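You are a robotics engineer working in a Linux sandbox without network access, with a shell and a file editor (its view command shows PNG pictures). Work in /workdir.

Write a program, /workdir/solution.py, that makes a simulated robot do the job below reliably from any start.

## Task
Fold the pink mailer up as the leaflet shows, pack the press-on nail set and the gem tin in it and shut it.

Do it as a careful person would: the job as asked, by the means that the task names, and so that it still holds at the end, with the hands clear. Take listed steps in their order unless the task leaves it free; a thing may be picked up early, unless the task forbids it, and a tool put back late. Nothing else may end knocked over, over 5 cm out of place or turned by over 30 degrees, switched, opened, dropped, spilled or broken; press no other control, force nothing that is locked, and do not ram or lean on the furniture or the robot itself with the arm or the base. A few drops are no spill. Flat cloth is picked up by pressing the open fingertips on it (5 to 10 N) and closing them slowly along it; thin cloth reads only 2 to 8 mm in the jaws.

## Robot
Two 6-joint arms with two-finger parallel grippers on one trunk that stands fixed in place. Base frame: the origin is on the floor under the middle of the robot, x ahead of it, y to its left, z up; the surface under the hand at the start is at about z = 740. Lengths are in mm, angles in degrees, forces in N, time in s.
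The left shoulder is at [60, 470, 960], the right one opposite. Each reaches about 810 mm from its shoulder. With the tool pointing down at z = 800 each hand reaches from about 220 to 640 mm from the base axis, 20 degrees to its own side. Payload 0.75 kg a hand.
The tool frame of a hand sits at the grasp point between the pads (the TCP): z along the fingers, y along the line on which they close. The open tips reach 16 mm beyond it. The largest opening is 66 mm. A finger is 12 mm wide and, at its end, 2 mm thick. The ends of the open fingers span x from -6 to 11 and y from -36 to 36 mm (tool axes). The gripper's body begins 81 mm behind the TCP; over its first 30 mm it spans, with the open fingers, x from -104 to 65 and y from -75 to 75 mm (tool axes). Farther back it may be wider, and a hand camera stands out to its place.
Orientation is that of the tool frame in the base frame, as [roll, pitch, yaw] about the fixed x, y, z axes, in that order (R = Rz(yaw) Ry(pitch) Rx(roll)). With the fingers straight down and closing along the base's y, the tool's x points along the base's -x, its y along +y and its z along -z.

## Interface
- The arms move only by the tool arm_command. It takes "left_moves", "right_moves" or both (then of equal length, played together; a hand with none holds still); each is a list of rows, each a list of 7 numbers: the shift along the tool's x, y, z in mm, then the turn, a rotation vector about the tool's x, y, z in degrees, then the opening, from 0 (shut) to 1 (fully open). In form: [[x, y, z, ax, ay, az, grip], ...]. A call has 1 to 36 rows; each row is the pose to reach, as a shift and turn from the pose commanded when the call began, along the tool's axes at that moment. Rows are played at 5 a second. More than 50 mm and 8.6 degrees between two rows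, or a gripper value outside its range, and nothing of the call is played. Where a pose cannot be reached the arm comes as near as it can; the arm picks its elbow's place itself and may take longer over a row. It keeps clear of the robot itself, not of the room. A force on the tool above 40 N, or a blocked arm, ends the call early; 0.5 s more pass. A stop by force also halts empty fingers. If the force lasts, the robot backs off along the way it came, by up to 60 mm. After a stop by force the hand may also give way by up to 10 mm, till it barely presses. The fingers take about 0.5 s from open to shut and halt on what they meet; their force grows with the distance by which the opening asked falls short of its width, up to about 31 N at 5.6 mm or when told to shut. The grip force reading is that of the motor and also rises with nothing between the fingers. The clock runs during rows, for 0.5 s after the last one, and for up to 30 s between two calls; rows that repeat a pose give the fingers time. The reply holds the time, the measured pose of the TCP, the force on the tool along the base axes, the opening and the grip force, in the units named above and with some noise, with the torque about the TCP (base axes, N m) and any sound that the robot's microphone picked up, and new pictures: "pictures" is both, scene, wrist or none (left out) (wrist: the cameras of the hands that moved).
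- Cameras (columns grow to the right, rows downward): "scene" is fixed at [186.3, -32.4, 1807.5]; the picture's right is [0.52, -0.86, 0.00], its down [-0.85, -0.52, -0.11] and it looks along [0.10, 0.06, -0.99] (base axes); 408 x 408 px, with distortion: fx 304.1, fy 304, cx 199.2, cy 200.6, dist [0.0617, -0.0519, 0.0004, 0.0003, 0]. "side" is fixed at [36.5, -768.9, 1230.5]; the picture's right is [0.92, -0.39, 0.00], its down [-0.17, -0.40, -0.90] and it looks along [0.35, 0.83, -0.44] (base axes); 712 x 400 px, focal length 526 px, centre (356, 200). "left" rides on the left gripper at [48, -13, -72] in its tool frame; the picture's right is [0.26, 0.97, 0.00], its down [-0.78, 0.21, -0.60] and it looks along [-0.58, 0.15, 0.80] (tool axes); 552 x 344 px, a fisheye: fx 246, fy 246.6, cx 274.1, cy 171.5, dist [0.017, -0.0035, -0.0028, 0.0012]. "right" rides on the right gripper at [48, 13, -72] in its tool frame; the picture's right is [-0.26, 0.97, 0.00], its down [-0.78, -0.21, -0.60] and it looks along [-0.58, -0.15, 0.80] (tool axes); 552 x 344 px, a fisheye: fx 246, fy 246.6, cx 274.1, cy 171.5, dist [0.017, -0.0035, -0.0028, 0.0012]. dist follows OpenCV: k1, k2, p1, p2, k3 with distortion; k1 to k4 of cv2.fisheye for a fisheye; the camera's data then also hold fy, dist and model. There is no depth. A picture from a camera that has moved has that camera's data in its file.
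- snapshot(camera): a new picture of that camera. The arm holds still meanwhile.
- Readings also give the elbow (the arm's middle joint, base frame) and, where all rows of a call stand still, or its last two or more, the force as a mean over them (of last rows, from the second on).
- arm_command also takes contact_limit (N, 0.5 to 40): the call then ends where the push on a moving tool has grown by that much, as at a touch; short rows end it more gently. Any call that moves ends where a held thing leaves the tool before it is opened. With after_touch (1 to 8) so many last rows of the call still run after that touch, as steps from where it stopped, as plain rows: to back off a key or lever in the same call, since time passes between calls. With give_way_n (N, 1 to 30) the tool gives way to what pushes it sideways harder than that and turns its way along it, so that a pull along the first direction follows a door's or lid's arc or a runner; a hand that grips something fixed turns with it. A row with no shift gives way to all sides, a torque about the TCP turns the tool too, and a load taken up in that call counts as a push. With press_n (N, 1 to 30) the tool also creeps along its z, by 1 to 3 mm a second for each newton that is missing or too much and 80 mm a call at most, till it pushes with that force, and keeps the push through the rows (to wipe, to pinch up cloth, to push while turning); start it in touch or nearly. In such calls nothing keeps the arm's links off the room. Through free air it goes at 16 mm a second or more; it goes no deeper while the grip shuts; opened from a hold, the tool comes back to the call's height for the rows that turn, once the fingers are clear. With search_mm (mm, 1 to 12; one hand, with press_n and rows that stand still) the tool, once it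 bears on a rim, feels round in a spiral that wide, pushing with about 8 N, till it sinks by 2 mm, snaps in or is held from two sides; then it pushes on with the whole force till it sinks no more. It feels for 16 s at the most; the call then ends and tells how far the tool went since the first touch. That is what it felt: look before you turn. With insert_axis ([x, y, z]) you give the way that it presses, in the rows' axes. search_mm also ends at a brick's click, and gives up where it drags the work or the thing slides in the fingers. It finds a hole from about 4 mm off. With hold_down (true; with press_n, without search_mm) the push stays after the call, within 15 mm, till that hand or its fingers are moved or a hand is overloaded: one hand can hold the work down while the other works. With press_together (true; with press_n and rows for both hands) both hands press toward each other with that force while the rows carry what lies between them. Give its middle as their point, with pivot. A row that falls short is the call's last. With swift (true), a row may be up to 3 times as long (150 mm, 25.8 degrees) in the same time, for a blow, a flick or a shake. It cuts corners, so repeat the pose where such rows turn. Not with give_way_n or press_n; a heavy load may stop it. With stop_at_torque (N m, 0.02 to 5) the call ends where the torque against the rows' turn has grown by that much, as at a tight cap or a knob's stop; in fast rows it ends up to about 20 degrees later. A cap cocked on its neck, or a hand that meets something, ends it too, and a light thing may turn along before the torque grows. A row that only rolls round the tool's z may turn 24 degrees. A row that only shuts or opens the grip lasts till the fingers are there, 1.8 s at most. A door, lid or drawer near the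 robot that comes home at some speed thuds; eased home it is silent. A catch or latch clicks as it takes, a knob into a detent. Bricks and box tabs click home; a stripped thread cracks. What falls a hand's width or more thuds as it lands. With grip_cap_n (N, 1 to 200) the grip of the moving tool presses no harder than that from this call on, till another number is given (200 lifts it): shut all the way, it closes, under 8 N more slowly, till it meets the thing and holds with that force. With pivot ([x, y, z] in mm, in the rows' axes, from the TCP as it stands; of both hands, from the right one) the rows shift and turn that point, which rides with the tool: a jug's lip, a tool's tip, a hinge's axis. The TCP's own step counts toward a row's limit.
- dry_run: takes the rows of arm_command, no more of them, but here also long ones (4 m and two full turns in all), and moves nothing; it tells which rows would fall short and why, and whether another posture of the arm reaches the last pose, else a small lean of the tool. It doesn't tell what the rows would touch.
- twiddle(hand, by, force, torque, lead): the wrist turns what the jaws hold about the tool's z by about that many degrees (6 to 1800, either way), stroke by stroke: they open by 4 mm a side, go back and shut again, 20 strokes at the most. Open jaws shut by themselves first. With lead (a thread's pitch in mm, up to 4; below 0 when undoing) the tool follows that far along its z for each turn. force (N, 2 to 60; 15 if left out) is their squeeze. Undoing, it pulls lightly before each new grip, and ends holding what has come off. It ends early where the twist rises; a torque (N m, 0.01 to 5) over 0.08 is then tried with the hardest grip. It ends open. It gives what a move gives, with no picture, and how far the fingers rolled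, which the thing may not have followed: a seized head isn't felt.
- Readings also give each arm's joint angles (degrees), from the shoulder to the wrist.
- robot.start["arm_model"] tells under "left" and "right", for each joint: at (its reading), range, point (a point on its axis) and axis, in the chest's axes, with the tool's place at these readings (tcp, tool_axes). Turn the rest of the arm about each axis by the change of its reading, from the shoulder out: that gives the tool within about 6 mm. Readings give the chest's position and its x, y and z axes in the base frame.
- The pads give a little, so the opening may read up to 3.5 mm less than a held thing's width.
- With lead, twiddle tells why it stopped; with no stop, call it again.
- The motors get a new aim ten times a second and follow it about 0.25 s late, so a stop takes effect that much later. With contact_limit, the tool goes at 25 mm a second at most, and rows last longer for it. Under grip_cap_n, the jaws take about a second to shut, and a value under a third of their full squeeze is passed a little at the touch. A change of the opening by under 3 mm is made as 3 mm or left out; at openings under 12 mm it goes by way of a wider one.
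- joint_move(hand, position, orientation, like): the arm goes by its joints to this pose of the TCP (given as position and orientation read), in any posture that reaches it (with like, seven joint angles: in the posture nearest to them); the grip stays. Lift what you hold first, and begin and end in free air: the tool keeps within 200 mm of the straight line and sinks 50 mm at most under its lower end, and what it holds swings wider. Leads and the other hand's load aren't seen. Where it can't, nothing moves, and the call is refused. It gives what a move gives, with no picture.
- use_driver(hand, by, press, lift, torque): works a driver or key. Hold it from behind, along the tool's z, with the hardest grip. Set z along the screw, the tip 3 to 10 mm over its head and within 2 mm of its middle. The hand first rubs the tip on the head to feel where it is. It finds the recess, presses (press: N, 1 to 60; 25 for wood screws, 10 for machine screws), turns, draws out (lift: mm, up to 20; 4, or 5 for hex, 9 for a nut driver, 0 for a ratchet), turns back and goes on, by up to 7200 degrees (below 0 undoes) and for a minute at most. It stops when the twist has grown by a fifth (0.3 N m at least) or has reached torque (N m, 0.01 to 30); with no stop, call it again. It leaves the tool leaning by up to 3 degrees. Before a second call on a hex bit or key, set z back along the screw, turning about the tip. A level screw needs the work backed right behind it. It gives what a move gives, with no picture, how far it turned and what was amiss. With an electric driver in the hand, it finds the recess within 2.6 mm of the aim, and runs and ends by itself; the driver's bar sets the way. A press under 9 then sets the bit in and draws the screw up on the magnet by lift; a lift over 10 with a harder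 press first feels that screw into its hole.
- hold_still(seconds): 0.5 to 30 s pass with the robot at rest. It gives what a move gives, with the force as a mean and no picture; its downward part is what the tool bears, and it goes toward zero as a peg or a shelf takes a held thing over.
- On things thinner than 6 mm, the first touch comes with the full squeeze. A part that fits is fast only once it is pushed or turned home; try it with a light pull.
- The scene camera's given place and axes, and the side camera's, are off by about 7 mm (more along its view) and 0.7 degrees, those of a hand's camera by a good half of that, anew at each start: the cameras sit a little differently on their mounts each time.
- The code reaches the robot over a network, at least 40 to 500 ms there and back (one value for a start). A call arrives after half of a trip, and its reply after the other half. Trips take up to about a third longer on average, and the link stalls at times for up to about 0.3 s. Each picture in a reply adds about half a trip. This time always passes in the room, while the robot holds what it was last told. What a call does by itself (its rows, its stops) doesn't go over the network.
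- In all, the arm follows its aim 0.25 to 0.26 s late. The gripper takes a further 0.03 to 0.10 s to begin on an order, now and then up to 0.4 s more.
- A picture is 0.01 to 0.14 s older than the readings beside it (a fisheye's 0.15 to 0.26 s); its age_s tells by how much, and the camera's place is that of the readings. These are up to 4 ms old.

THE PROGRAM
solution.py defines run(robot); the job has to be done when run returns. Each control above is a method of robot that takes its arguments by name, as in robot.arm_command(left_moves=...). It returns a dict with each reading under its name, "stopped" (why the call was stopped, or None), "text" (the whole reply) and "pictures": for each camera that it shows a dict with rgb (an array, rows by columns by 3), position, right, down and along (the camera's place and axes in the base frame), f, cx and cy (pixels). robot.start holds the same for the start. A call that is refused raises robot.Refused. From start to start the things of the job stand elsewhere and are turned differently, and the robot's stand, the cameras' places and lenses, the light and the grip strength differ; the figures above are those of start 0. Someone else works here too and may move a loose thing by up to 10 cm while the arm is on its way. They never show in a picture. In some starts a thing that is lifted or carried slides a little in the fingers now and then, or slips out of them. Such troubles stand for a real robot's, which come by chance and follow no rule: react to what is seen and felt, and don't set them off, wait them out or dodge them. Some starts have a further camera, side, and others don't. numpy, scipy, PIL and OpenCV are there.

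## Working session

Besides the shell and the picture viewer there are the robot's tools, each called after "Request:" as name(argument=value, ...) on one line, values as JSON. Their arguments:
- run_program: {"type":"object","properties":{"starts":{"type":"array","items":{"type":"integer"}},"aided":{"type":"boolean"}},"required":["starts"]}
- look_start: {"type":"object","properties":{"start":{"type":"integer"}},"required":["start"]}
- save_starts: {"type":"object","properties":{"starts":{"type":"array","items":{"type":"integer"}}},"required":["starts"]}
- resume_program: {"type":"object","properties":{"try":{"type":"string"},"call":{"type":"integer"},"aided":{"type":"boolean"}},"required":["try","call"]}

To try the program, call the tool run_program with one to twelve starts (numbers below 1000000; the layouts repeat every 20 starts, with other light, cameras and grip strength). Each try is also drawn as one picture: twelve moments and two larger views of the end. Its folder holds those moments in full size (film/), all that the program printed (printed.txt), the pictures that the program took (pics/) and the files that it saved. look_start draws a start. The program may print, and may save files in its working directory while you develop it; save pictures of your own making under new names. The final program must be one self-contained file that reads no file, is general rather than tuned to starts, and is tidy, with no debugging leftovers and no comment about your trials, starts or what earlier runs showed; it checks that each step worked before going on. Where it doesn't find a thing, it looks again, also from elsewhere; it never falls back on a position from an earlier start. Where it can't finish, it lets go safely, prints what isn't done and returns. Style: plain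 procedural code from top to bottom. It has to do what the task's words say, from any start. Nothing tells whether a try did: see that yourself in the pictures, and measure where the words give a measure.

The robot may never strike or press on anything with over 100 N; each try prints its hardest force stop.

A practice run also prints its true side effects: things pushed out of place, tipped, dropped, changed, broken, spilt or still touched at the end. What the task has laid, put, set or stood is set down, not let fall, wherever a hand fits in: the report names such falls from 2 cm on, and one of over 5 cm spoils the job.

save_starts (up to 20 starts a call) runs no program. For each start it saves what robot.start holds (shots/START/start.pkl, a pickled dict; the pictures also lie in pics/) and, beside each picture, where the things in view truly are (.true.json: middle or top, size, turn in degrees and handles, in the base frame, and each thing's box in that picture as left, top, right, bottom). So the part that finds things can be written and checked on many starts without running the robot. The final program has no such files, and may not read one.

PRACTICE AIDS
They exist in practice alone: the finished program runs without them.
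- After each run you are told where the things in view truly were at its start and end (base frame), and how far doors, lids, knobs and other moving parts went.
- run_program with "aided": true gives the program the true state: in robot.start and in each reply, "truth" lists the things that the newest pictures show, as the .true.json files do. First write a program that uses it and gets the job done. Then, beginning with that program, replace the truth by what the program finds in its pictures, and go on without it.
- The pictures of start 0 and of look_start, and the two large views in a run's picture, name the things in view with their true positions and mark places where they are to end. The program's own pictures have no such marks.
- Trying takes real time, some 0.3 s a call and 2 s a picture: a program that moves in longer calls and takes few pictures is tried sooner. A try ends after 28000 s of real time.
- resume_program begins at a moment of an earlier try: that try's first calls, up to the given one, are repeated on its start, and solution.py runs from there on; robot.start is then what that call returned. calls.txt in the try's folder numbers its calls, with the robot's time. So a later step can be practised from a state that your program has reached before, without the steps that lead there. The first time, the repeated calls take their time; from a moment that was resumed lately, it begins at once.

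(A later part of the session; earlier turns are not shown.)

```bash
cd /workdir && cat src/f_fold.py src/g_run.py
```

```text
# ---------------------------------------------------------------- holding the mailer down

def hold(hand, aim, push, height=110):
    travel(hand, shifted(aim, -10 * (fold('back') > 60), 0, 22), height)
    move(hand, [aim, dict(aim, force=V(0, 0, -push))], 10)


def release(hand, out=0, up=60):
    aim, x = S['aim'][hand], -10 * (fold('back') > 60)
    move(hand, [slowly(shifted(aim), 4), shifted(aim, x, 0, 20), shifted(aim, x, out * SIDE[hand], up)], 20)


def hold_card(hand, x, y, R, push):
    hold(hand, at((x, y * SIDE[hand], 4), R), push)


def hold_floor(hand):
    hold_card(hand, 15, 32, lean(hand, 30, 0), 22)


def look_level(holder, **expected):
    """Looks with the floor held down, as the half-creased blank may rock over onto its lid."""
    hold_floor(holder)
    look(OTHER[holder], **expected)
    release(holder, 60)


def hold_inside(hand):
    hold_card(hand, 10, 28, over_wall(hand, 17), 22)


def hold_flap(hand):
    hold_card(hand, -22, 136, lean(hand, 42, 0), 22)


def over_wall(hand, tilt):
    return Ry(-16) @ lean(hand, tilt, 180)


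def on_wall(hand, z, gap):
    """Both fingers laid across the top of the side wall."""
    R = lean(hand, 61, 82, 82)
    return at(V(0, 85 * SIDE[hand], z) - R @ V(9.3, 0, -15), R, gap)


def catch_edge(hand, edge, push, lift, attempt, height):
    """Sets a fingertip on the table beside an edge, presses its pad on the edge and starts it upward."""
    out = 7 + 2 * attempt
    travel(hand, edge(0, out=out, up=14), height)
    move(hand, [edge(0, out=out, up=-6)], 4)
    level = tip_height(hand)
    against(hand, [dict(edge(0, push=push, up=level - 2), rows=6, stuck=True),
                   slowly(edge(0, push=push, up=level + 4, lift=lift), 9)], 6, 0.5)
    return level


# ---------------------------------------------------------------- the front and the back wall

def lever_up(hand, attempt):
    """Lifts the blank by its front edge about the back crease."""
    def edge(angle, out=0, push=0, up=0, lift=0):
        p = V(51.5, 30 * SIDE[hand], 1.5 + up) + Ry(angle) @ V(-162.5 - out, 0, -0.5)
        return at(p, Ry(-9) @ lean(hand, 0, -90), 66, Ry(angle) @ V(push, 0, lift), (-1, 0, 0))

    push = 10 + attempt
    level = catch_edge(hand, edge, push, 1.5, attempt, 60)
    against(hand, [edge(angle, 0, push, level, 1.5) for angle in [*range(3, 30, 2), *range(32, 54, 3)]], 9, 0.5)
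    against(hand, [edge(44, 0, 4), edge(36, 0, 2), edge(28), edge(22, 20), edge(28, 25)], 12, 0.5)


def behind_lid(hand, back, front=0, off=0, push=0, reach=170):
    """Shut fingers behind the lid, reach from the back crease; front turns it all about the front crease."""
    total = front + back
    depth = ramp(total, (10, 24), (50, 16), (90, 10), (120, 5), (135, 1)) + off
    p, normal = on('back', {'back': back}, (51.5 + reach, SIDE[hand] * ramp(total, (100, 58), (130, 50)), -depth))
    crease = PANELS['front'][1]
    R = lean(hand, ramp(total, (20, 57), (60, 62), (100, 62), (135, 30)), 90, ramp(total, (50, 90), (120, 102)))
    return at(crease + Ry(-front) @ (p - crease), R, 0, Ry(-front) @ normal * push)


def get_behind_lid(hand):
    aim = behind_lid(hand, fold('back') + 0.6 * fold('lid') - 0.07 * fold('back'), off=4)
    travel(hand, shifted(aim, y=85 * SIDE[hand]), 100)
    move(hand, [aim], 15)


def leave_lid(hand, aims):
    move(hand, aims + [shifted(aims[-1], y=100 * SIDE[hand])], 25)


def behind_front(hand, angle, push=0, force=0, out=0):
    """The near fingertip's pad behind the front wall."""
    back = ramp(angle, (50, 12), (140, 10))
    R, t = frames({'front': angle})['front']
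    edge = R @ V(-111, SIDE[hand] * ramp(angle, (50, 30), (110, 45)), 0) + t
    down = Ry(-back) @ V(0, 0, -1) if angle < 90 - back else R[:, 0]
    return at(edge + down * ramp(angle, (30, 7.5), (60, 13.5), (140, 13.5), (152, 10)) - V(out, 0, 0),
              Ry(-back) @ lean(hand, ramp(angle, (40, 0), (110, 22)), -90), ramp(angle, (70, 66), (100, 40)),
              R @ V(push, 0, force), (-1, 0, 0))


def bear_down(hand, push, top):
    """Goes on bending a wall that lies far over, as far as top or a safe force, and lets the crease set."""
    for angle in range(149, top + 1, 3):
        against(hand, [slowly(push(angle), 2)], 6, 0.5)
        if np.linalg.norm(S['reply'][hand + '_force']) > 30:
            break
    dwell(12)
    return angle


def push_front(hand, top):
    """Bends the front wall toward top and lets it spring back."""
    def push(angle):
        force = ramp(angle, (10, 1), (14, 3), (140, 3.5), (146, 4), (152, 8), (164, 10)) if top > 120 else 1
        return behind_front(hand, angle, ramp(angle, (25, 6), (55, 0)), force)

    first = max(10, fold('front') - 4)
    travel(hand, behind_front(hand, first, out=14), 110)
    against(hand, [slowly(push(first), 5), *map(push, sweep(first, min(top, 146), 4))], 6, 0.5)
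    if top > 146:
        top = bear_down(hand, push, top)
    last = behind_front(hand, 70, out=12)
    against(hand, [behind_front(hand, angle) for angle in sweep(top - 12, 75, 10)] + [last, shifted(last, z=50)], 15, 0.5)


def overbend_back(hand, top):
    """Bends the back wall over the floor, the fingers moving down the lid toward the crease."""
    def push(angle):
        reach = ramp(angle, (110, 170), (120, 160), (128, 120), (134, 85), (138, 68), (146, 64))
        aim = behind_lid(hand, angle, push=max(160 / reach, ramp(angle, (138, 0), (146, 9), (153, 12), (160, 13))),
                         reach=reach)
        return dict(aim, force=aim['force'] - Rz(fold('yaw')) @ V(2 * (angle > 140), 0, 0))

    get_behind_lid(hand)
    move(hand, [push(angle) for angle in [*sweep(fold('back'), 110, 7), 120, 128, 134, 138]], 17)
    move(hand, [push(146)], 6)
    bear_down(hand, push, top)
    leave_lid(hand, [behind_lid(hand, angle, reach=reach) for angle, reach in
                     ((150, 64), (138, 68), (128, 120), (118, 160), (100, 170), (75, 170))])


def start_creases(lid_hand):
    """Bends both cross creases a little, so that a finger gets under the lid and under the front wall."""
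    front_hand = OTHER[lid_hand]
    for attempt in attempts(lambda: fold('back') > 10, 'the back crease does not bend'):
        hold_card(lid_hand, 78, 30, lean(lid_hand, 28, 0), 22)
        look(front_hand)
        lever_up(front_hand, attempt)
        release(lid_hand, 60)
        look_level(lid_hand, back=16, front=0)
    for attempt in attempts(lambda: fold('front') > 8, 'the front crease does not bend'):
        hold_card(front_hand, -78, 30, Ry(-8) @ lean(front_hand, 25, 90), 20)
        look(lid_hand)
        back, top = fold('back'), 58 + 6 * attempt
        get_behind_lid(lid_hand)
        move(lid_hand, [behind_lid(lid_hand, back, angle, push=1) for angle in sweep(4, top, 4)], 20)
        leave_lid(lid_hand, [behind_lid(lid_hand, back, angle) for angle in sweep(top - 8, 6, 8)])
        release(front_hand, 60)
        look_level(lid_hand, back=18, front=14)


def raise_front(hand):
    hold_floor(OTHER[hand])
    look(hand)
    for attempt in attempts(lambda: fold('front') > 91, 'the front wall does not stay up', lambda: fold('front') > 80):
        push_front(hand, 164 + 3 * attempt)
        look(hand, front=89, left_front_ear=-20, right_front_ear=-20)
    release(OTHER[hand], 60, 100)


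def raise_back(hand):
    holder = OTHER[hand]
    hold_card(holder, -8, 30, Ry(-8) @ lean(holder, 22, 180), 20)
    look(hand)
    for _ in attempts(lambda: fold('back') > 33, 'the back wall does not rise'):
        get_behind_lid(hand)
        move(hand, [behind_lid(hand, angle, push=1) for angle in sweep(fold('back'), 106, 6)], 20)
        leave_lid(hand, [behind_lid(hand, angle) for angle in sweep(96, 36, 8)])
        look(hand, back=44, lid=3)
    release(holder, 0, 100)
    hold_flap(holder)
    look(hand)
    for attempt in attempts(lambda: fold('back') > 90, 'the back wall does not stay up', lambda: fold('back') > 80):
        overbend_back(hand, 155 + 3 * attempt)
        look(hand, back=92, front=72, left_back_ear=-30, right_back_ear=-30)
    release(holder, 60)


def stand_upright(hand):
    """Nudges the front and the back wall upright again after the ears have pushed them outward."""
    hold_flap(OTHER[hand])
    look(hand)
    get_behind_lid(hand)
    move(hand, [behind_lid(hand, angle, push=0.5) for angle in sweep(fold('back'), 104, 5)], 20)
    leave_lid(hand, [behind_lid(hand, angle) for angle in (96, 88, 80)])
    push_front(hand, 96)
    look(hand, back=87, front=87)
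    release(OTHER[hand], 60)


# ---------------------------------------------------------------- the ears and the side walls

def behind_ear(hand, wall, angle, off=0, push=0):
    """Shut fingers on the outside of an ear. They start low, or the wall would lean in and jam the ear's corner."""
    way = 1 if wall == 'back' else -1
    heading = 90 + way * ramp(angle, (-40, 8), (0, 6), (60, -4), (165, -18), (178, -23))
    R = lean(hand, ramp(angle, (30, 46), (80, 55), (115, 55), (150, 48)), 90 + 90 * way, heading)
    depth = ramp(angle, (-40, 21), (0, 11), (30, 7), (60, 5), (90, 3), (120, 4), (165, 5)) + off
    point = way * ramp(angle, (30, 65), (70, 78), (110, 78), (150, 66)), 122 * SIDE[hand], -depth
    p, normal = on(f'{hand} {wall} ear', {wall: max(fold(wall), 80), f'{hand} {wall} ear': angle}, point)
    return at((*p[:2], max(p[2], 14)), R, 0, normal * push)


def fold_ears(hand):
    hold_inside(OTHER[hand])
    look(hand)
    for wall in ('back', 'front'):
        name = f'{hand} {wall} ear'
        for _ in attempts(lambda: fold(name) > 75, f'the {name} does not stay in'):
            first = np.clip(fold(name) - 3, -40, -10)
            start = behind_ear(hand, wall, first, ramp(fold(wall), (55, 30), (80, 8)))
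            travel(hand, backed(start, 45), 90)
            move(hand, [start], 15)
            move(hand, [behind_ear(hand, wall, angle, push=1.1) for angle in sweep(first, 165, 9)]
                 + [slowly(behind_ear(hand, wall, 180, push=2), 3)])
            dwell(4)
            aims = [behind_ear(hand, wall, angle) for angle in range(165, 80, -15)]
            move(hand, aims + [backed(aims[-1], 60)])
            look(hand, ahead=55 if wall == 'front' else -55, **{name: 96, wall: 72})
    release(OTHER[hand], 0, 110)


def lift_flap(hand, attempt):
    """Picks a side flap off the table by its edge, kinking it in the middle, and bends it up to stay raised."""
    s = SIDE[hand]

    def finger(y, z, gap=50, force=(0, -1, 0)):
        R = Ry(-ramp(y, (130, 10), (195, 0))) @ lean(hand, 9, 180)
        return at((ramp(y, (110, -12), (183, -24)), s * y, z), R, gap, V(1, s, 1) * force, (0, s, 0))

    def edge(angle, out=0, push=0, up=0, lift=0):
        c, n = cs(angle)
        return finger(150.6 + (61.4 + out) * c, 1 + (61.4 + out) * n + up, 66, Rx(angle) @ V(0, -push, lift))

    push = 8 + attempt
    level = catch_edge(hand, edge, push, 1, attempt, 90)
    against(hand, [edge(angle, 0, push * ramp(angle, (30, 1), (50, 0.6)), level, 1) for angle in range(8, 51, 6)], 7, 0.5)
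    arc = [(178, 47), (165, 58), (150, 72), (135, 86), (120, 97), (108, 103), (95, 106)]
    against(hand, [finger(*point) for point in arc], 12, 0.5)
    move(hand, [finger(y, z, force=0) for y, z in ((130, 95), (170, 72), (212, 60), (212, 140))])


def roll_over(hand):
    """Stands the raised flap up, folds it over the ears and pinches its inner wall against the outer one."""
    s = SIDE[hand]
    outer, top, inner = (f'{hand} {name}' for name in ('outer wall', 'wall top', 'inner wall'))

    def behind(angle, push=1, out=0):
        c, n = cs(angle)
        p = V(-2, s * (88.3 + 124 * c), 124 * n) + Rx(-12 * s) @ V(0, s * (13 + out), -24)
        return at(p, over_wall(hand, 12), 0, V(0, -s * n, c) * push)

    def upon(bend):
        folds = {outer: 91, top: min(bend, 88), inner: max(0, bend - 88)}
        p, normal = on(inner, folds, (-2, s * 190.1, -ramp(bend, (0, 7), (40, 3), (90, 1), (130, 0))))
        gap = bend * 50 / 60 if bend < 60 else min(66, 90 - s * p[1] + ramp(bend, (90, 10), (130, 4)))
        return at(p, over_wall(hand, ramp(bend, (0, 12), (60, 6))), gap, 1.5 * normal, (0, -s, 0))

    def pinch(y, z, gap, push=0):
        return at((3, s * y, z), over_wall(hand, ramp(y, (52, 5), (78, 0))), gap, (0, 0, -push), (0, -s, 0))

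    first = min(45, fold(outer))
    travel(hand, behind(first, 0, 10), 135)
    move(hand, [behind(angle) for angle in sweep(first, 90, 9)])
    move(hand, [upon(bend) for bend in (10, 20, 30, 40, 50, 60, 75, 90, 100, 110, 120)]
         + [pinch(48, 35, 45), pinch(52, 12, 39)], 10)
    move(hand, [slowly(pinch(90 - gap, 15, gap), 2) for gap in (32, 25, 18, 12, 7, 7)])
    see('pinched','scene',OTHER[hand])
    move(hand, [slowly(pinch(83, 10, 7, 13), 6)])
    see('pushed','scene',OTHER[hand])
    dwell(4)
    opened = dict(pinch(85, 14, 0), gap=60)
    move(hand, [slowly(pinch(83, 12, 7), 2), slowly(opened, 5)])
    see('opened','scene',OTHER[hand])
    move(hand, [shifted(opened, z=95), shifted(opened, 0, 110 * s, 105)])


def fold_side(hand, other_done):
    """Makes one double side wall and presses its tab home."""
    holder = OTHER[hand]
    outer, top, inner = (f'{hand} {name}' for name in ('outer wall', 'wall top', 'inner wall'))
    hold_inside(holder)
    look(hand)
    for attempt in attempts(lambda: fold(outer) > 25, f'the {hand} flap does not rise'):
        lift_flap(hand, attempt)
        look(hand, **{outer: 40, top: 5})
    release(holder, 0, 130)
    look(hand)
    astride = at((10, -88 * SIDE[hand], 4), over_wall(holder, -1), 66)
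    hold(holder, *((on_wall(holder, 61.5, 40), 12) if other_done else (astride, 20)), 120)
    look(hand)
    for _ in attempts(lambda: fold(top) + fold(inner) > 150, f'the {hand} wall does not stay folded'):
        roll_over(hand)
        look(hand, **{outer: 90, top: 88, inner: 90})
    for attempt in attempts(lambda: S['clicks'] > other_done, f'the {hand} tab does not click home'):
        hold(hand, on_wall(hand, 61.5, 40), 12 + 4 * attempt, 120)
        release(hand, 60, 50)
    release(holder, 60, 50)
    look(*HANDS, **{outer: 90, top: 92, inner: 87})


# ---------------------------------------------------------------- the lid

def flank_on(name, folds, point, overhang, R, off):
    """Where the near fingertip is when its finger lies behind a panel that reaches overhang up the finger."""
    p, normal = on(name, folds, (*point, 0))
    which = -np.sign(R[0, 1])
    depth = max(normal @ R @ V(x, y, -up) for up in (0, overhang) for y in (0, which * (4 + 0.375 * up))
                for x in (-5 - 0.49 * up, 5 + 0.29 * up))
    return p - normal * (depth + off), normal


def bend_against_lid(hand, bend, top, away):
    """Folds a flap of the lid to top, closing the fingers on it and the lid, and lets it spring back."""
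    start = bend(0, off=8)
    travel(hand, backed(start, away), 120)
    move(hand, [start], 15)
    against(hand, [bend(angle, True) for angle in [*sweep(0, top, 11), top]], 10, 0.95)
    last = bend(0.5 * top, off=12)
    against(hand, [bend(angle) for angle in sweep(top - 18, 0.53 * top, 18)] + [last, backed(last, away + 10)], 20, 0.95)


def fold_tuck(hand):
    holder = OTHER[hand]

    def bend(angle, pushing=False, off=0):
        back = ramp(angle, (0, 5), (30, 26), (60, 38), (90, 34), (135, 12))
        reach = ramp(angle, (40, 35), (90, 40))
        R = Ry(-back) @ lean(hand, ramp(angle, (0, 36), (50, 15), (90, 15), (135, 30)), 90)
        p, normal = flank_on('tuck', dict(UPRIGHT, tuck=angle), (210 + reach, -22 * SIDE[hand]), (53 - reach) * 1.25, R, off)
        p[0] -= pushing * ramp(angle, (0, 0), (20, 6), (60, 6), (100, 0))
        gap = np.clip((55 - p[0]) / cs(back)[0], 0, 66) * ramp(angle, (30, 0), (70, 1))
        return at(p, R, gap, pushing * normal * ramp(angle, (0, 1), (10, 5), (110, 5), (130, 2)), (-1, 0, 0))

    pinch = at((51.5, 48 * SIDE[holder], 124), lean(holder, 72, -90), 40)
    travel(holder, backed(pinch, 110), 120)
    move(holder, [pinch, slowly(dict(pinch, gap=0), 5)], 15)
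    look(hand)
    for attempt in attempts(lambda: fold('tuck') > 62, 'the tuck flap does not stay folded'):
        bend_against_lid(hand, bend, 135 + 4 * attempt, 50)
        move(hand, [shifted(S['aim'][hand], y=190 * SIDE[hand])])
        look(hand, tuck=74, lid=0)
    move(holder, [slowly(pinch, 3), backed(pinch, 140)], 20)
    look(*HANDS)


def fold_wing(hand):
    holder, name = OTHER[hand], hand + ' wing'

    def bend(angle, pushing=False, off=0):
        heading = ramp(angle, (0, 88), (30, 68), (60, 60), (90, 64), (130, 84))
        reach = ramp(angle, (40, 31), (120, 37))
        R = lean(hand, 58, -90, heading)
        p, normal = flank_on(name, {**UPRIGHT, name: angle}, (155.7, SIDE[hand] * (77 + reach)), (50 - reach) * 1.15, R, off)
        p[0] -= pushing * ramp(angle, (0, 0), (20, 5), (60, 4), (100, 0))
        gap = np.clip((55 - p[0]) / cs(heading)[1], 0, 66) * ramp(angle, (30, 0), (70, 1))
        return at(p, R, gap, pushing * normal * ramp(angle, (0, 1), (10, 3), (110, 3), (130, 0)), (-1, 0, 0))

    R = lean(holder, 58, -90)
    rest = at(V(-14, 87 * SIDE[holder], 61.5) - R @ V(-10.9, 0, -12), R, 44)
    travel(holder, shifted(rest, 0, 80 * SIDE[holder], 25), 90)
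    hold(holder, rest, 18, 0)
    look(hand)
    for attempt in attempts(lambda: fold(name) > 78, f'the {name} does not stay folded'):
        bend_against_lid(hand, bend, 158 + 3 * attempt, 80)
        look(hand, **{name: 86, 'lid': 0})
    release(holder, 100, 40)
    look(*HANDS)


def shut(hand):
    """Takes the lid's front edge between the fingertips, leads the tuck flap in and presses the lid down."""
    holder = OTHER[hand]

    def lead(lid, tuck, off=0, wider=0, push=0):
        folds = dict(UPRIGHT, lid=lid, tuck=tuck)
        back = Ry(-ramp(lid, (0, 10), (66, 28)))
        across, down, along = back[:, 0], -back[:, 2], frames(folds)['lid'][0][:, 0]
        near, edge = on('tuck', folds, (239, 0, -1 - off))[0], on('lid', folds, (210, 0, 0))[0]
        far = edge + along * ((near - edge) @ down) / (along @ down)
        gap = max((far - near) @ across, (edge - near) @ across) + off
        return at(near + across * gap, back @ lean(hand, ramp(lid, (0, 25), (40, 12)), 90), min(66, gap + wider),
                  (0, 0, -push), (1, 0, 0))

    def press(lid, push):
        p, normal = on('lid', dict(UPRIGHT, lid=lid), (186.7, 0, -1))
        return at(p, Ry(-28) @ lean(hand, 12, 90), 66, normal * push, (1, 0, 0))

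    hold(holder, at((-5, 87.5 * SIDE[holder], 63), lean(holder, 40, 0)), 15, 90)
    look(hand)
    start = lead(0, fold('tuck'), off=8)
    travel(hand, backed(start, 45), 200)
    move(hand, [start], 15)
    move(hand, [lead(lid, tuck, push=ramp(lid, (0, 2), (5, 5), (20, 1))) for lid, tuck in
                ((0, 80), (5, 92), (12, 104), (18, 110), (25, 113), (35, 113), (45, 113), (53, 113), (60, 112), (66, 110))], 8)
    move(hand, [slowly(lead(66, 110, wider=40, push=1), 4), press(70, 1.5), press(76, 1.5), press(82, 1.5),
                press(90, 3), slowly(press(91, 10), 4)], 7)
    release(hand, 60)
    release(holder, 60)
    look(*HANDS, lid=90, tuck=90, left_wing=90, right_wing=90)


# ---------------------------------------------------------------- the job

def attempts(done, complaint, passable=None):
    """Counts the attempts at a step till done() holds; after the last one, passable() will do."""
    for attempt in range(TRIES):
        if done():
            return
        yield attempt
    if not (passable or done)():
        raise Unfinished(complaint)


def back_off():
    """Takes both hands away from the work the way that their fingers came."""
    for _ in range(TRIES):
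        try:
            opened = {hand: dict(aim, gap=min(66, S['reply'][hand + '_opening'] + 8)) for hand, aim in S['aim'].items()}
            go({hand: [slowly(shifted(aim), 4), backed(aim, 60), shifted(backed(aim, 60), z=40)]
                for hand, aim in opened.items()}, 15, grip_cap_n=200)
            return stand_aside()
        except Stopped:
            pass


def persist(step, *arguments):
    """Does a step; if a move is stopped, backs off, looks at what it has left and starts the step again."""
    for _ in range(TRIES):
        try:
            return step(*arguments)
        except Stopped as stop:
            reason = stop
            back_off()
            look(*HANDS)
    raise Unfinished(f'the hands keep being stopped ({reason})')


def run(robot):
    begin(robot)
    try:
        persist(lay_out)
        lid_hand = S['lid hand']
        persist(start_creases, lid_hand)
        persist(raise_front, OTHER[lid_hand])
        persist(raise_back, lid_hand)
        persist(drag, WORKPLACE)
        for hand in HANDS:
            persist(fold_ears, hand)
        persist(stand_upright, lid_hand)
        persist(fold_side, 'left', False)
        persist(fold_side, 'right', True)
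        for item in WIDTH:
            persist(pack, item)
        persist(fold_tuck, 'right')
        for hand in HANDS:
            persist(fold_wing, hand)
        persist(shut, 'right')
        print('The mailer is folded, packed and shut.')
    except (Unfinished, Stopped, robot.Refused) as trouble:
        print(f'The job is not finished: {trouble}.')
        back_off()
```

```bash
cd /workdir && cat src/b_see.py src/d_prep.py
```

```text
# ---------------------------------------------------------------- seeing

PLAY = {'scene': V(0.03, 0.03, 0.03, 0.3, 0.3, 0.3), 'left': V(0.2, 0.2, 0.2, 0.7, 0.7, 0.7),
        'right': V(0.2, 0.2, 0.2, 0.7, 0.7, 0.7)}


def given_pose(picture):
    axes = np.c_[picture['right'], picture['down'], picture['along']]
    return Rotation.from_matrix(axes).as_matrix(), V(*picture['position'])


def camera_pose(view, fit, nudge=np.zeros(6)):
    camera = view['camera']
    R, t = view['given']
    if camera in HANDS:
        p, tool = true_pose(camera, view['joints'], fit)
        R, t = tool @ S['mount'][camera][0], p + tool @ S['mount'][camera][1]
    e = errors(fit, camera)[:6] + nudge
    return R @ turn(e[:3]), t + R @ e[3:]


def project(view, pose, points):
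    x, y, z = ((points - pose[1]) @ pose[0]).T
    if view.get('model') == 'fisheye':
        r = np.hypot(x, y) + 1e-9
        angle = np.minimum(np.arctan2(r, z), 1.7)
        scale = angle * np.polyval([*view['dist'][::-1], 1], angle ** 2) / r
        u, v = x * scale, y * scale
    else:
        k1, k2, p1, p2, k3 = view.get('dist', np.zeros(5))
        x, y = x / z, y / z
        r2 = x * x + y * y
        scale = np.polyval([k3, k2, k1, 1], np.minimum(r2, 1.5))
        u, v = x * scale + 2 * p1 * x * y + p2 * (r2 + 2 * x * x), y * scale + p1 * (r2 + 2 * y * y) + 2 * p2 * x * y
    return np.c_[view['f'] * u + view['cx'], view.get('fy', view['f']) * v + view['cy']]


def from_above(view, image, middle, half, pitch, z=TABLE):
    """The image laid on the level plane at z, rows along x and columns along y, and the places of its cells."""
    steps = np.arange(-(half // pitch), half // pitch + 1) * pitch
    places = np.stack(np.meshgrid(middle[0] + steps, middle[1] + steps, [z], indexing='ij'), -1)[:, :, 0]
    pixels = project(view, camera_pose(view, S['fit']), places.reshape(-1, 3)).reshape(len(steps), -1, 2)
    return cv2.remap(image.astype(np.float32), pixels.astype(np.float32), None, cv2.INTER_LINEAR), places[..., :2]


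def make_view(camera, picture):
    """A picture with its colours told relative to the table's. Pink runs from -1 (table) to 1; 0 is neither."""
    view = dict(picture, camera=camera, given=given_pose(picture))
    if camera in HANDS:
        R = view['given'][0] @ S['mount'][camera][0].T
        view['joints'] = joints(camera, view['given'][1] - R @ S['mount'][camera][1], R)
    r, g, b = cv2.split(cv2.GaussianBlur(picture['rgb'].astype(np.float32), (0, 0), 0.6) + 4)
    colour = np.dstack([np.log(r / g), np.log(b / g), np.maximum(r, g)])
    top = from_above(view, colour, (440, 0), 420, 10)[0][20:-20].reshape(-1, 3)
    top = top[top[:, 2] > 0.5 * np.percentile(top[:, 2], 95)]
    wood = np.median(top[top[:, 1] <= np.percentile(top[:, 1], 10) + 0.08], 0)
    red, blue, light = colour[..., 0] - wood[0], colour[..., 1] - wood[1], colour[..., 2] / wood[2]
    grey = red - 0.29 * blue < -0.11
    pink = np.clip((blue + 0.7 * red) / 0.23 - 1, -1, 1) * (~grey & (light > 0.3))
    return dict(view, pink=pink, white=grey & (light > 0.6), red=red, blue=blue, light=light)


def take(camera):
    return make_view(camera, S['robot'].snapshot(camera=camera)['pictures'][camera])


def cover(view, pose, points):
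    """For each pixel the number, from 1 on, of the panel that it shows, given the mailer's edge points."""
    labels = np.zeros(view['pink'].shape, np.uint8)
    corners = np.round(project(view, pose, points) * 16).astype(np.int32)
    nearness = 2 * points[:, 2] - np.linalg.norm(points - pose[1], axis=1)
    for number in np.argsort(np.bincount(EDGE_PANEL, nearness) / np.bincount(EDGE_PANEL)):
        cv2.fillPoly(labels, [corners[EDGE_PANEL == number]], int(number) + 1, shift=4)
    return labels


def covered(view, fit):
    return cover(view, camera_pose(view, fit), outline(fit)[0])


def pink_edges(view, fit, nudge, reach):
    """The edge points on the mailer's silhouette where pink ends within reach: that pixel and the way out there."""
    pose = camera_pose(view, fit, nudge)
    points, out, normal = outline(fit)
    pixels = project(view, pose, points)
    way = (project(view, pose, points + np.cross(normal, out)) - pixels)[:, ::-1] * (1, -1)
    way /= np.linalg.norm(way, axis=1, keepdims=True) + 1e-9
    way *= np.sign(np.sum(way * (project(view, pose, points + out) - pixels), 1, keepdims=True))

    def along(image, offsets):
        places = pixels[:, None] + way[:, None] * offsets[:, None]
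        return map_coordinates(image, [places[..., 1], places[..., 0]], order=1)

    mask = along((cover(view, pose, points) > 0).astype(np.float32), V(-2.5, 2.5, 5))
    rim = EDGE_STRAIGHT & (mask[:, 0] > 0.5) & (mask[:, 1:].max(1) < 0.5)
    offsets = np.arange(-reach, reach + 0.1, 0.5)
    profile = along(view['pink'], np.arange(-reach - 3, reach + 3.1, 0.5))
    drop = np.lib.stride_tricks.sliding_window_view(profile, 13, 1) @ np.sign(6 - np.arange(13)) / 6
    best = (drop - 0.4 * abs(offsets) / reach).argmax(1)
    peak = drop[np.arange(len(drop)), best]
    weight = np.clip(drop - 0.75 * peak[:, None], 0, None) * (abs(offsets - offsets[best, None]) < 3) + 1e-12
    found = np.flatnonzero(rim & (peak > 1.15))
    shift = weight @ offsets / weight.sum(1)

    # where the card's cut edge is turned away from the camera, the nearer face bounds the pink
    sight = pose[1] - points
    face = 1.5 * normal * (np.sign(np.sum(sight * normal, 1)) * (np.sum(sight * out, 1) < 0))[:, None]
    shift -= np.sum(way * (project(view, pose, points + face) - pixels), 1)
    return found, (pixels + way * shift[:, None])[found], way[found]


def refine(views, names, spread, reaches):
    """Changes the named values, whose covariance is spread, till the mailer's silhouette lies on the pink edges.

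    Gives the new fit, its covariance and the share of the edges found that it explains."""
    n = len(names)
    prior = block_diag(np.linalg.inv(spread), *[np.diag(PLAY[view['camera']] ** -2) for view in views])
    change = np.zeros(len(prior))

    def changed(d):
        return {**S['fit'], **{name: S['fit'][name] + d[i] for i, name in enumerate(names)}}, d[n:].reshape(-1, 6)

    def misfit(d):
        fit, nudges = changed(d)
        points = outline(fit)[0]
        return np.concatenate([np.sum((project(view, camera_pose(view, fit, nudge), points[found]) - pixels) * way, 1)
                               for view, nudge, (found, pixels, way) in zip(views, nudges, edges)])

    for reach in reaches:
        fit, nudges = changed(change)
        edges = [pink_edges(view, fit, nudge, reach) for view, nudge in zip(views, nudges)]
        miss = misfit(change)
        slope = np.array([misfit(change + d) - miss for d in 0.01 * np.eye(len(change))]).T / 0.01
        left = miss
        for _ in range(5):
            weight = 0.25 / (max(0.8, reach / 5) ** 2 + left ** 2)
            knowledge = slope.T @ (slope * weight[:, None]) + prior
            step = -np.linalg.solve(knowledge, slope.T @ (weight * miss) + prior @ change)
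            left = miss + slope @ step
        change += step
    return changed(change)[0], np.linalg.inv(knowledge)[:n, :n], np.sum(abs(left) < 1.5)


def doubt(views, fit):
    """How much of what the mailer should cover is seen to be bare table."""
    seen = np.concatenate([view['pink'][covered(view, fit) > 0] for view in views])
    return (np.sum(seen < -0.3) + 1) / (np.sum(abs(seen) > 0.3) + 1)


def search(view):
    """Finds the mailer, folded as it is, anywhere on the table."""
    seen, places = from_above(view, view['pink'], MIDDLE, 560, 4)
    options = []
    for yaw in range(-60, 61, 4) if S['bent'] else range(-180, 180, 4):
        guess = dict(S['fit'], yaw=yaw)
        shape = from_above(view, covered(view, guess) > 0, (guess['x'], guess['y']), 280, 4)[0]
        _, score, _, (column, row) = cv2.minMaxLoc(cv2.matchTemplate(seen, shape, cv2.TM_CCORR))
        options.append((score, *places[row + len(shape) // 2, column + len(shape) // 2], yaw))
    S['fit'].update(zip(('x', 'y', 'yaw'), max(options)[1:]))


def merit(view, fit):
    """How much pink the mailer covers, less how unevenly each panel is shaded."""
    labels = covered(view, fit)
    card = (labels > 0) & (view['pink'] > 0.3)
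    panel = labels[card]
    uneven = sum((values - (np.bincount(panel, values) / (np.bincount(panel) + 1e-9))[panel]) ** 2
                 for values in (np.log(view['light'][card]) / 0.12, view['red'][card] / 0.08))
    return view['pink'][labels > 0].sum() - 0.5 * np.sum(uneven / (1 + uneven))


def scan(views, name, expected):
    """Sets a fold to the angle that fits the pictures best, leaning to the expected one."""
    S['fit'][name] = max([expected, *range(-60 if 'ear' in name else 0, 125, 4)], key=lambda angle: sum(
        merit(view, {**S['fit'], name: angle}) for view in views) - abs(angle - expected))


def measure(views, expected):
    """Updates the mailer's place and folds; expected holds the folds that were worked on. If the pictures don't
    bear that out, the mailer is searched for and all its folds are in question."""
    S['fit'].update(expected)
    S['bent'] += [name for name in expected if name not in S['bent']]
    names = ['x', 'y', 'yaw', *S['bent']]
    spread = np.diag(V(8, 8, 3, *[8 if name in expected else 3 for name in S['bent']]) ** 2)
    before = dict(S['fit'])
    for lost in (False, True, True):
        if lost:
            search(views[0])
        for _ in range(2):
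            S['fit'] = refine(views, names[:3], spread[:3, :3], (12, 6))[0]
            for name in S['bent'] if lost else expected:
                scan(views, name, before[name])
            S['fit'] = refine(views, names, spread, (8, 4, 3))[0]
        if doubt(views, S['fit']) < 0.08:
            return True
    S['fit'] = before
    return False


def find_item(view, item, near, within, top=TABLE + 17):
    """The middle of an item's top and the heading of its long side, or None."""
    pitch = 2 if view['camera'] == 'scene' else 1
    teal = view['blue'] > 0.12 - 0.1 * view['red'] * (item == 'nail set')
    mark = (view['red'] < -0.5) & (view['light'] > 0.08) & (teal == (item == 'gem tin'))
    layers, places = from_above(view, np.dstack([mark, view['white']]), near, within, pitch, top)
    mark = cv2.morphologyEx((layers[..., 0] > 0.5).astype(np.uint8), cv2.MORPH_OPEN, np.ones((4 // pitch,) * 2))
    count, labels = cv2.connectedComponents(cv2.dilate(mark, np.ones((16 // pitch,) * 2)))
    for label in sorted(range(1, count), key=lambda k: mark[labels == k].sum(), reverse=True):
        cells = places[(labels == label) & (mark > 0)]
        values, vectors = np.linalg.eigh(np.cov(cells.T) if len(cells) > 2 else np.eye(2))
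        across, along = vectors.T
        ends = np.percentile(cells @ vectors, (1, 99), axis=0)
        width, length = ends[1] - ends[0]
        middle = vectors @ ends.mean(0)
        if item == 'gem tin' and 26 < width and length < 48:
            return middle, 0
        if item == 'nail set' and 14 < width < 36 and 56 < length < 84:
            offset = (places - middle) @ across
            beside = layers[..., 1] * (abs((places - middle) @ along) < 40) * (abs(offset) < 36)
            return middle + 6 * across * np.sign(np.sum(beside * offset)), np.degrees(np.arctan2(along[1], along[0]))
    return None


# ---------------------------------------------------------------- getting ready

WORKPLACE = V(390, 0, 0)
# where a hand looks at the blank from: x, y on its own side, height, tilt and spin
FIRST_VIEWS = [(400, 210, 140, 10, 90), (420, 150, 130, 20, 135), (460, 110, 130, 25, 160), (300, 110, 130, 25, 0),
               (380, 90, 130, 40, -90)]
CLOSE_VIEWS = [(380, 230, 120, 18, 90), (460, 70, 90, 14, 180), (470, 90, 100, 45, 140), (290, 90, 90, 42, 0),
               (320, 130, 90, 10, 45), (400, 70, 120, 62, -90), (370, 40, 100, 8, -90), (480, 80, 90, 50, -165)]


def begin(robot):
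    S.update(robot=robot, reply=robot.start, clicks=0, bent=[], packed={}, adrift=set(), mount={}, told={}, joints={},
             drag={hand: np.zeros(6) for hand in HANDS}, aim={hand: {'gap': 66} for hand in HANDS},
             fit={'x': MIDDLE[0], 'y': 0, 'yaw': 0})
    scene = [0.5] * 3 + [5] * 3
    arm = [0.3] * 3 + [3] * 3 + [0.5] * 3 + [3] * 3 + [1.2] * 3 + [3] * 3
    S['unknown'] = ['x', 'y', 'yaw', *[('scene', i) for i in range(6)], *itertools.product(HANDS, range(18))]
    S['spread'] = np.diag(V(50, 50, 20, *scene, *arm, *arm) ** 2)
    S['fit'].update({key: 0 for key in itertools.product(('scene', *HANDS), range(18))})
    for hand in HANDS:
        (p, R), (axes, place) = read_pose(hand), given_pose(robot.start['pictures'][hand])
        S['mount'][hand] = R.T @ axes, R.T @ (place - p)
        S['told'][hand] = p, R
        adopt(hand)


def aside(hand):
    return aim_at((400, 400 * SIDE[hand], TABLE + 190), lean(hand, 0, 90), 66)


def stand_aside():
    go({hand: route(hand, aside(hand), 150) for hand in HANDS}, 45, 8.2)


def learn(view):
    """Lets one picture of the flat blank improve the mounting errors of the arms and cameras."""
    fit, spread, explained = refine([view], S['unknown'], S['spread'], (40, 25, 15, 8, 4, 3, 3))
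    good = explained > 40 and doubt([view], fit) < 0.05
    if good:
        S['fit'], S['spread'] = fit, spread
    return good


def calibrate(viewpoints):
    """Finds the flat blank and learns from it where the fingertips and the cameras truly are."""
    S['spread'][:3, :3] += np.diag(V(50, 50, 20) ** 2)
    stand_aside()
    for _ in range(TRIES):
        view = take('scene')
        search(view)
        if learn(view):
            break
    else:
        raise Unfinished('the flat mailer is not to be seen')
    offset = V(*np.clip([S['fit']['x'] - WORKPLACE[0], S['fit']['y']], (-20, -200), (20, 200)), TABLE)
    for hand in HANDS:
        s = SIDE[hand]
        for x, y, z, tilt, spin in viewpoints:
            travel(hand, aim_at(offset * V(1, s * offset[1] > 0, 1) + V(x, s * y, z), lean(hand, tilt, spin), 66), 80)
            learn(take(hand))
        travel(hand, aside(hand), 130)


def choose_workplace():
    """The hand that is to work at the lid, and a pose of the blank that brings the lid within that hand's reach
    and keeps both clear of the leaflet."""
    view = take('scene')
    white, places = from_above(view, view['white'] & (view['light'] > 0.8), (700, 0), 360, 4)
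    leaflet = places[cv2.erode((white > 0.5).astype(np.uint8), np.ones((3, 3))) > 0]
    leaflet = leaflet[leaflet[:, 0] > 520]
    options = []
    for x, y, yaw, hand in itertools.product(range(385, 364, -5), range(-45, 46, 15), range(-12, 13, 2), HANDS):
        ahead, beside = ((leaflet - (x, y)) @ Rz(yaw)[:2, :2]).T * [[1], [SIDE[hand]]]
        room = ahead[(beside > -75) & (beside < 250)].min(initial=320) - 263
        reach = np.linalg.norm((V(x, y, 0) + Rz(yaw) @ V(221, 241 * SIDE[hand], 0) - shoulder(hand))[:2])
        cost = np.sum(V((385 - x) / 8, y / 25, yaw / 7, max(0, 20 - room) / 4.5, max(0, reach - 543) / 4) ** 2)
        options.append((cost - room / 500, hand, x, y, yaw))
    _, hand, *pose = min(options)
    return hand, V(*pose)


def drag(pose):
    """Slides the mailer to the pose x, y, yaw, with one hand's fingertips on the flat card at each side."""
    def tips(hand, point, u, z, push=0):
        x, y, yaw = now + (pose - now) * u
        return aim_at(V(x, y, TABLE + z) + Rz(yaw) @ V(point[0], point[1] * SIDE[hand], 0), lean(hand, 35, 0, 75), 0,
                      (0, 0, -push))

    def handiest(hand):
        flat = [(0, 175)] + [(-78, 108), (78, 108), (155, 100)] * (not S['bent'])
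        return min(flat, key=lambda point: max(abs(tips(hand, point, u, 0)['p'][0] - 385) for u in (0, 1)))

    def slide(hand, point):
        level = tip_height(hand)
        way = tips(hand, point, 1, 0)['p'] - tips(hand, point, 0, 0)['p']
        rubbing = V(0, 0, -8) + 5.5 * way / max(8, np.linalg.norm(way))
        return [dict(tips(hand, point, u, level), force=rubbing, rows=1) for u in np.linspace(0, 1, rows)] \
            + [slowly(tips(hand, point, 1, level, 3), 4), tips(hand, point, 1, 25)]

    for attempt in range(TRIES + 2):
        now = V(fold('x'), fold('y'), fold('yaw'))
        if np.all(abs(pose - now) < V(6, 10, 2) * (1 + attempt / 3)):
            return
        points = {hand: handiest(hand) for hand in HANDS}
        rows = 6 + int(np.linalg.norm((pose - now) * V(1, 1, 3)) / 9)
        go({hand: route(hand, tips(hand, points[hand], 0, 25), 90) for hand in HANDS}, 45, 8.2)
        go({hand: [tips(hand, points[hand], 0, 4), slowly(tips(hand, points[hand], 0, 3, 8), 5)] for hand in HANDS}, 10)
        go({hand: slide(hand, points[hand]) for hand in HANDS}, 10)
        S['fit'].update(zip(('x', 'y', 'yaw'), pose))
        look(*HANDS)
    raise Unfinished('the mailer cannot be brought within reach')


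def lay_out():
    """Clears the table's middle, brings the blank there and chooses the hand that works at the lid."""
    calibrate(FIRST_VIEWS)
    S['lid hand'], pose = choose_workplace()
    for item in WIDTH:
        make_room(item, pose[1])
    look(*HANDS)
    drag(pose)
    calibrate(CLOSE_VIEWS)
```

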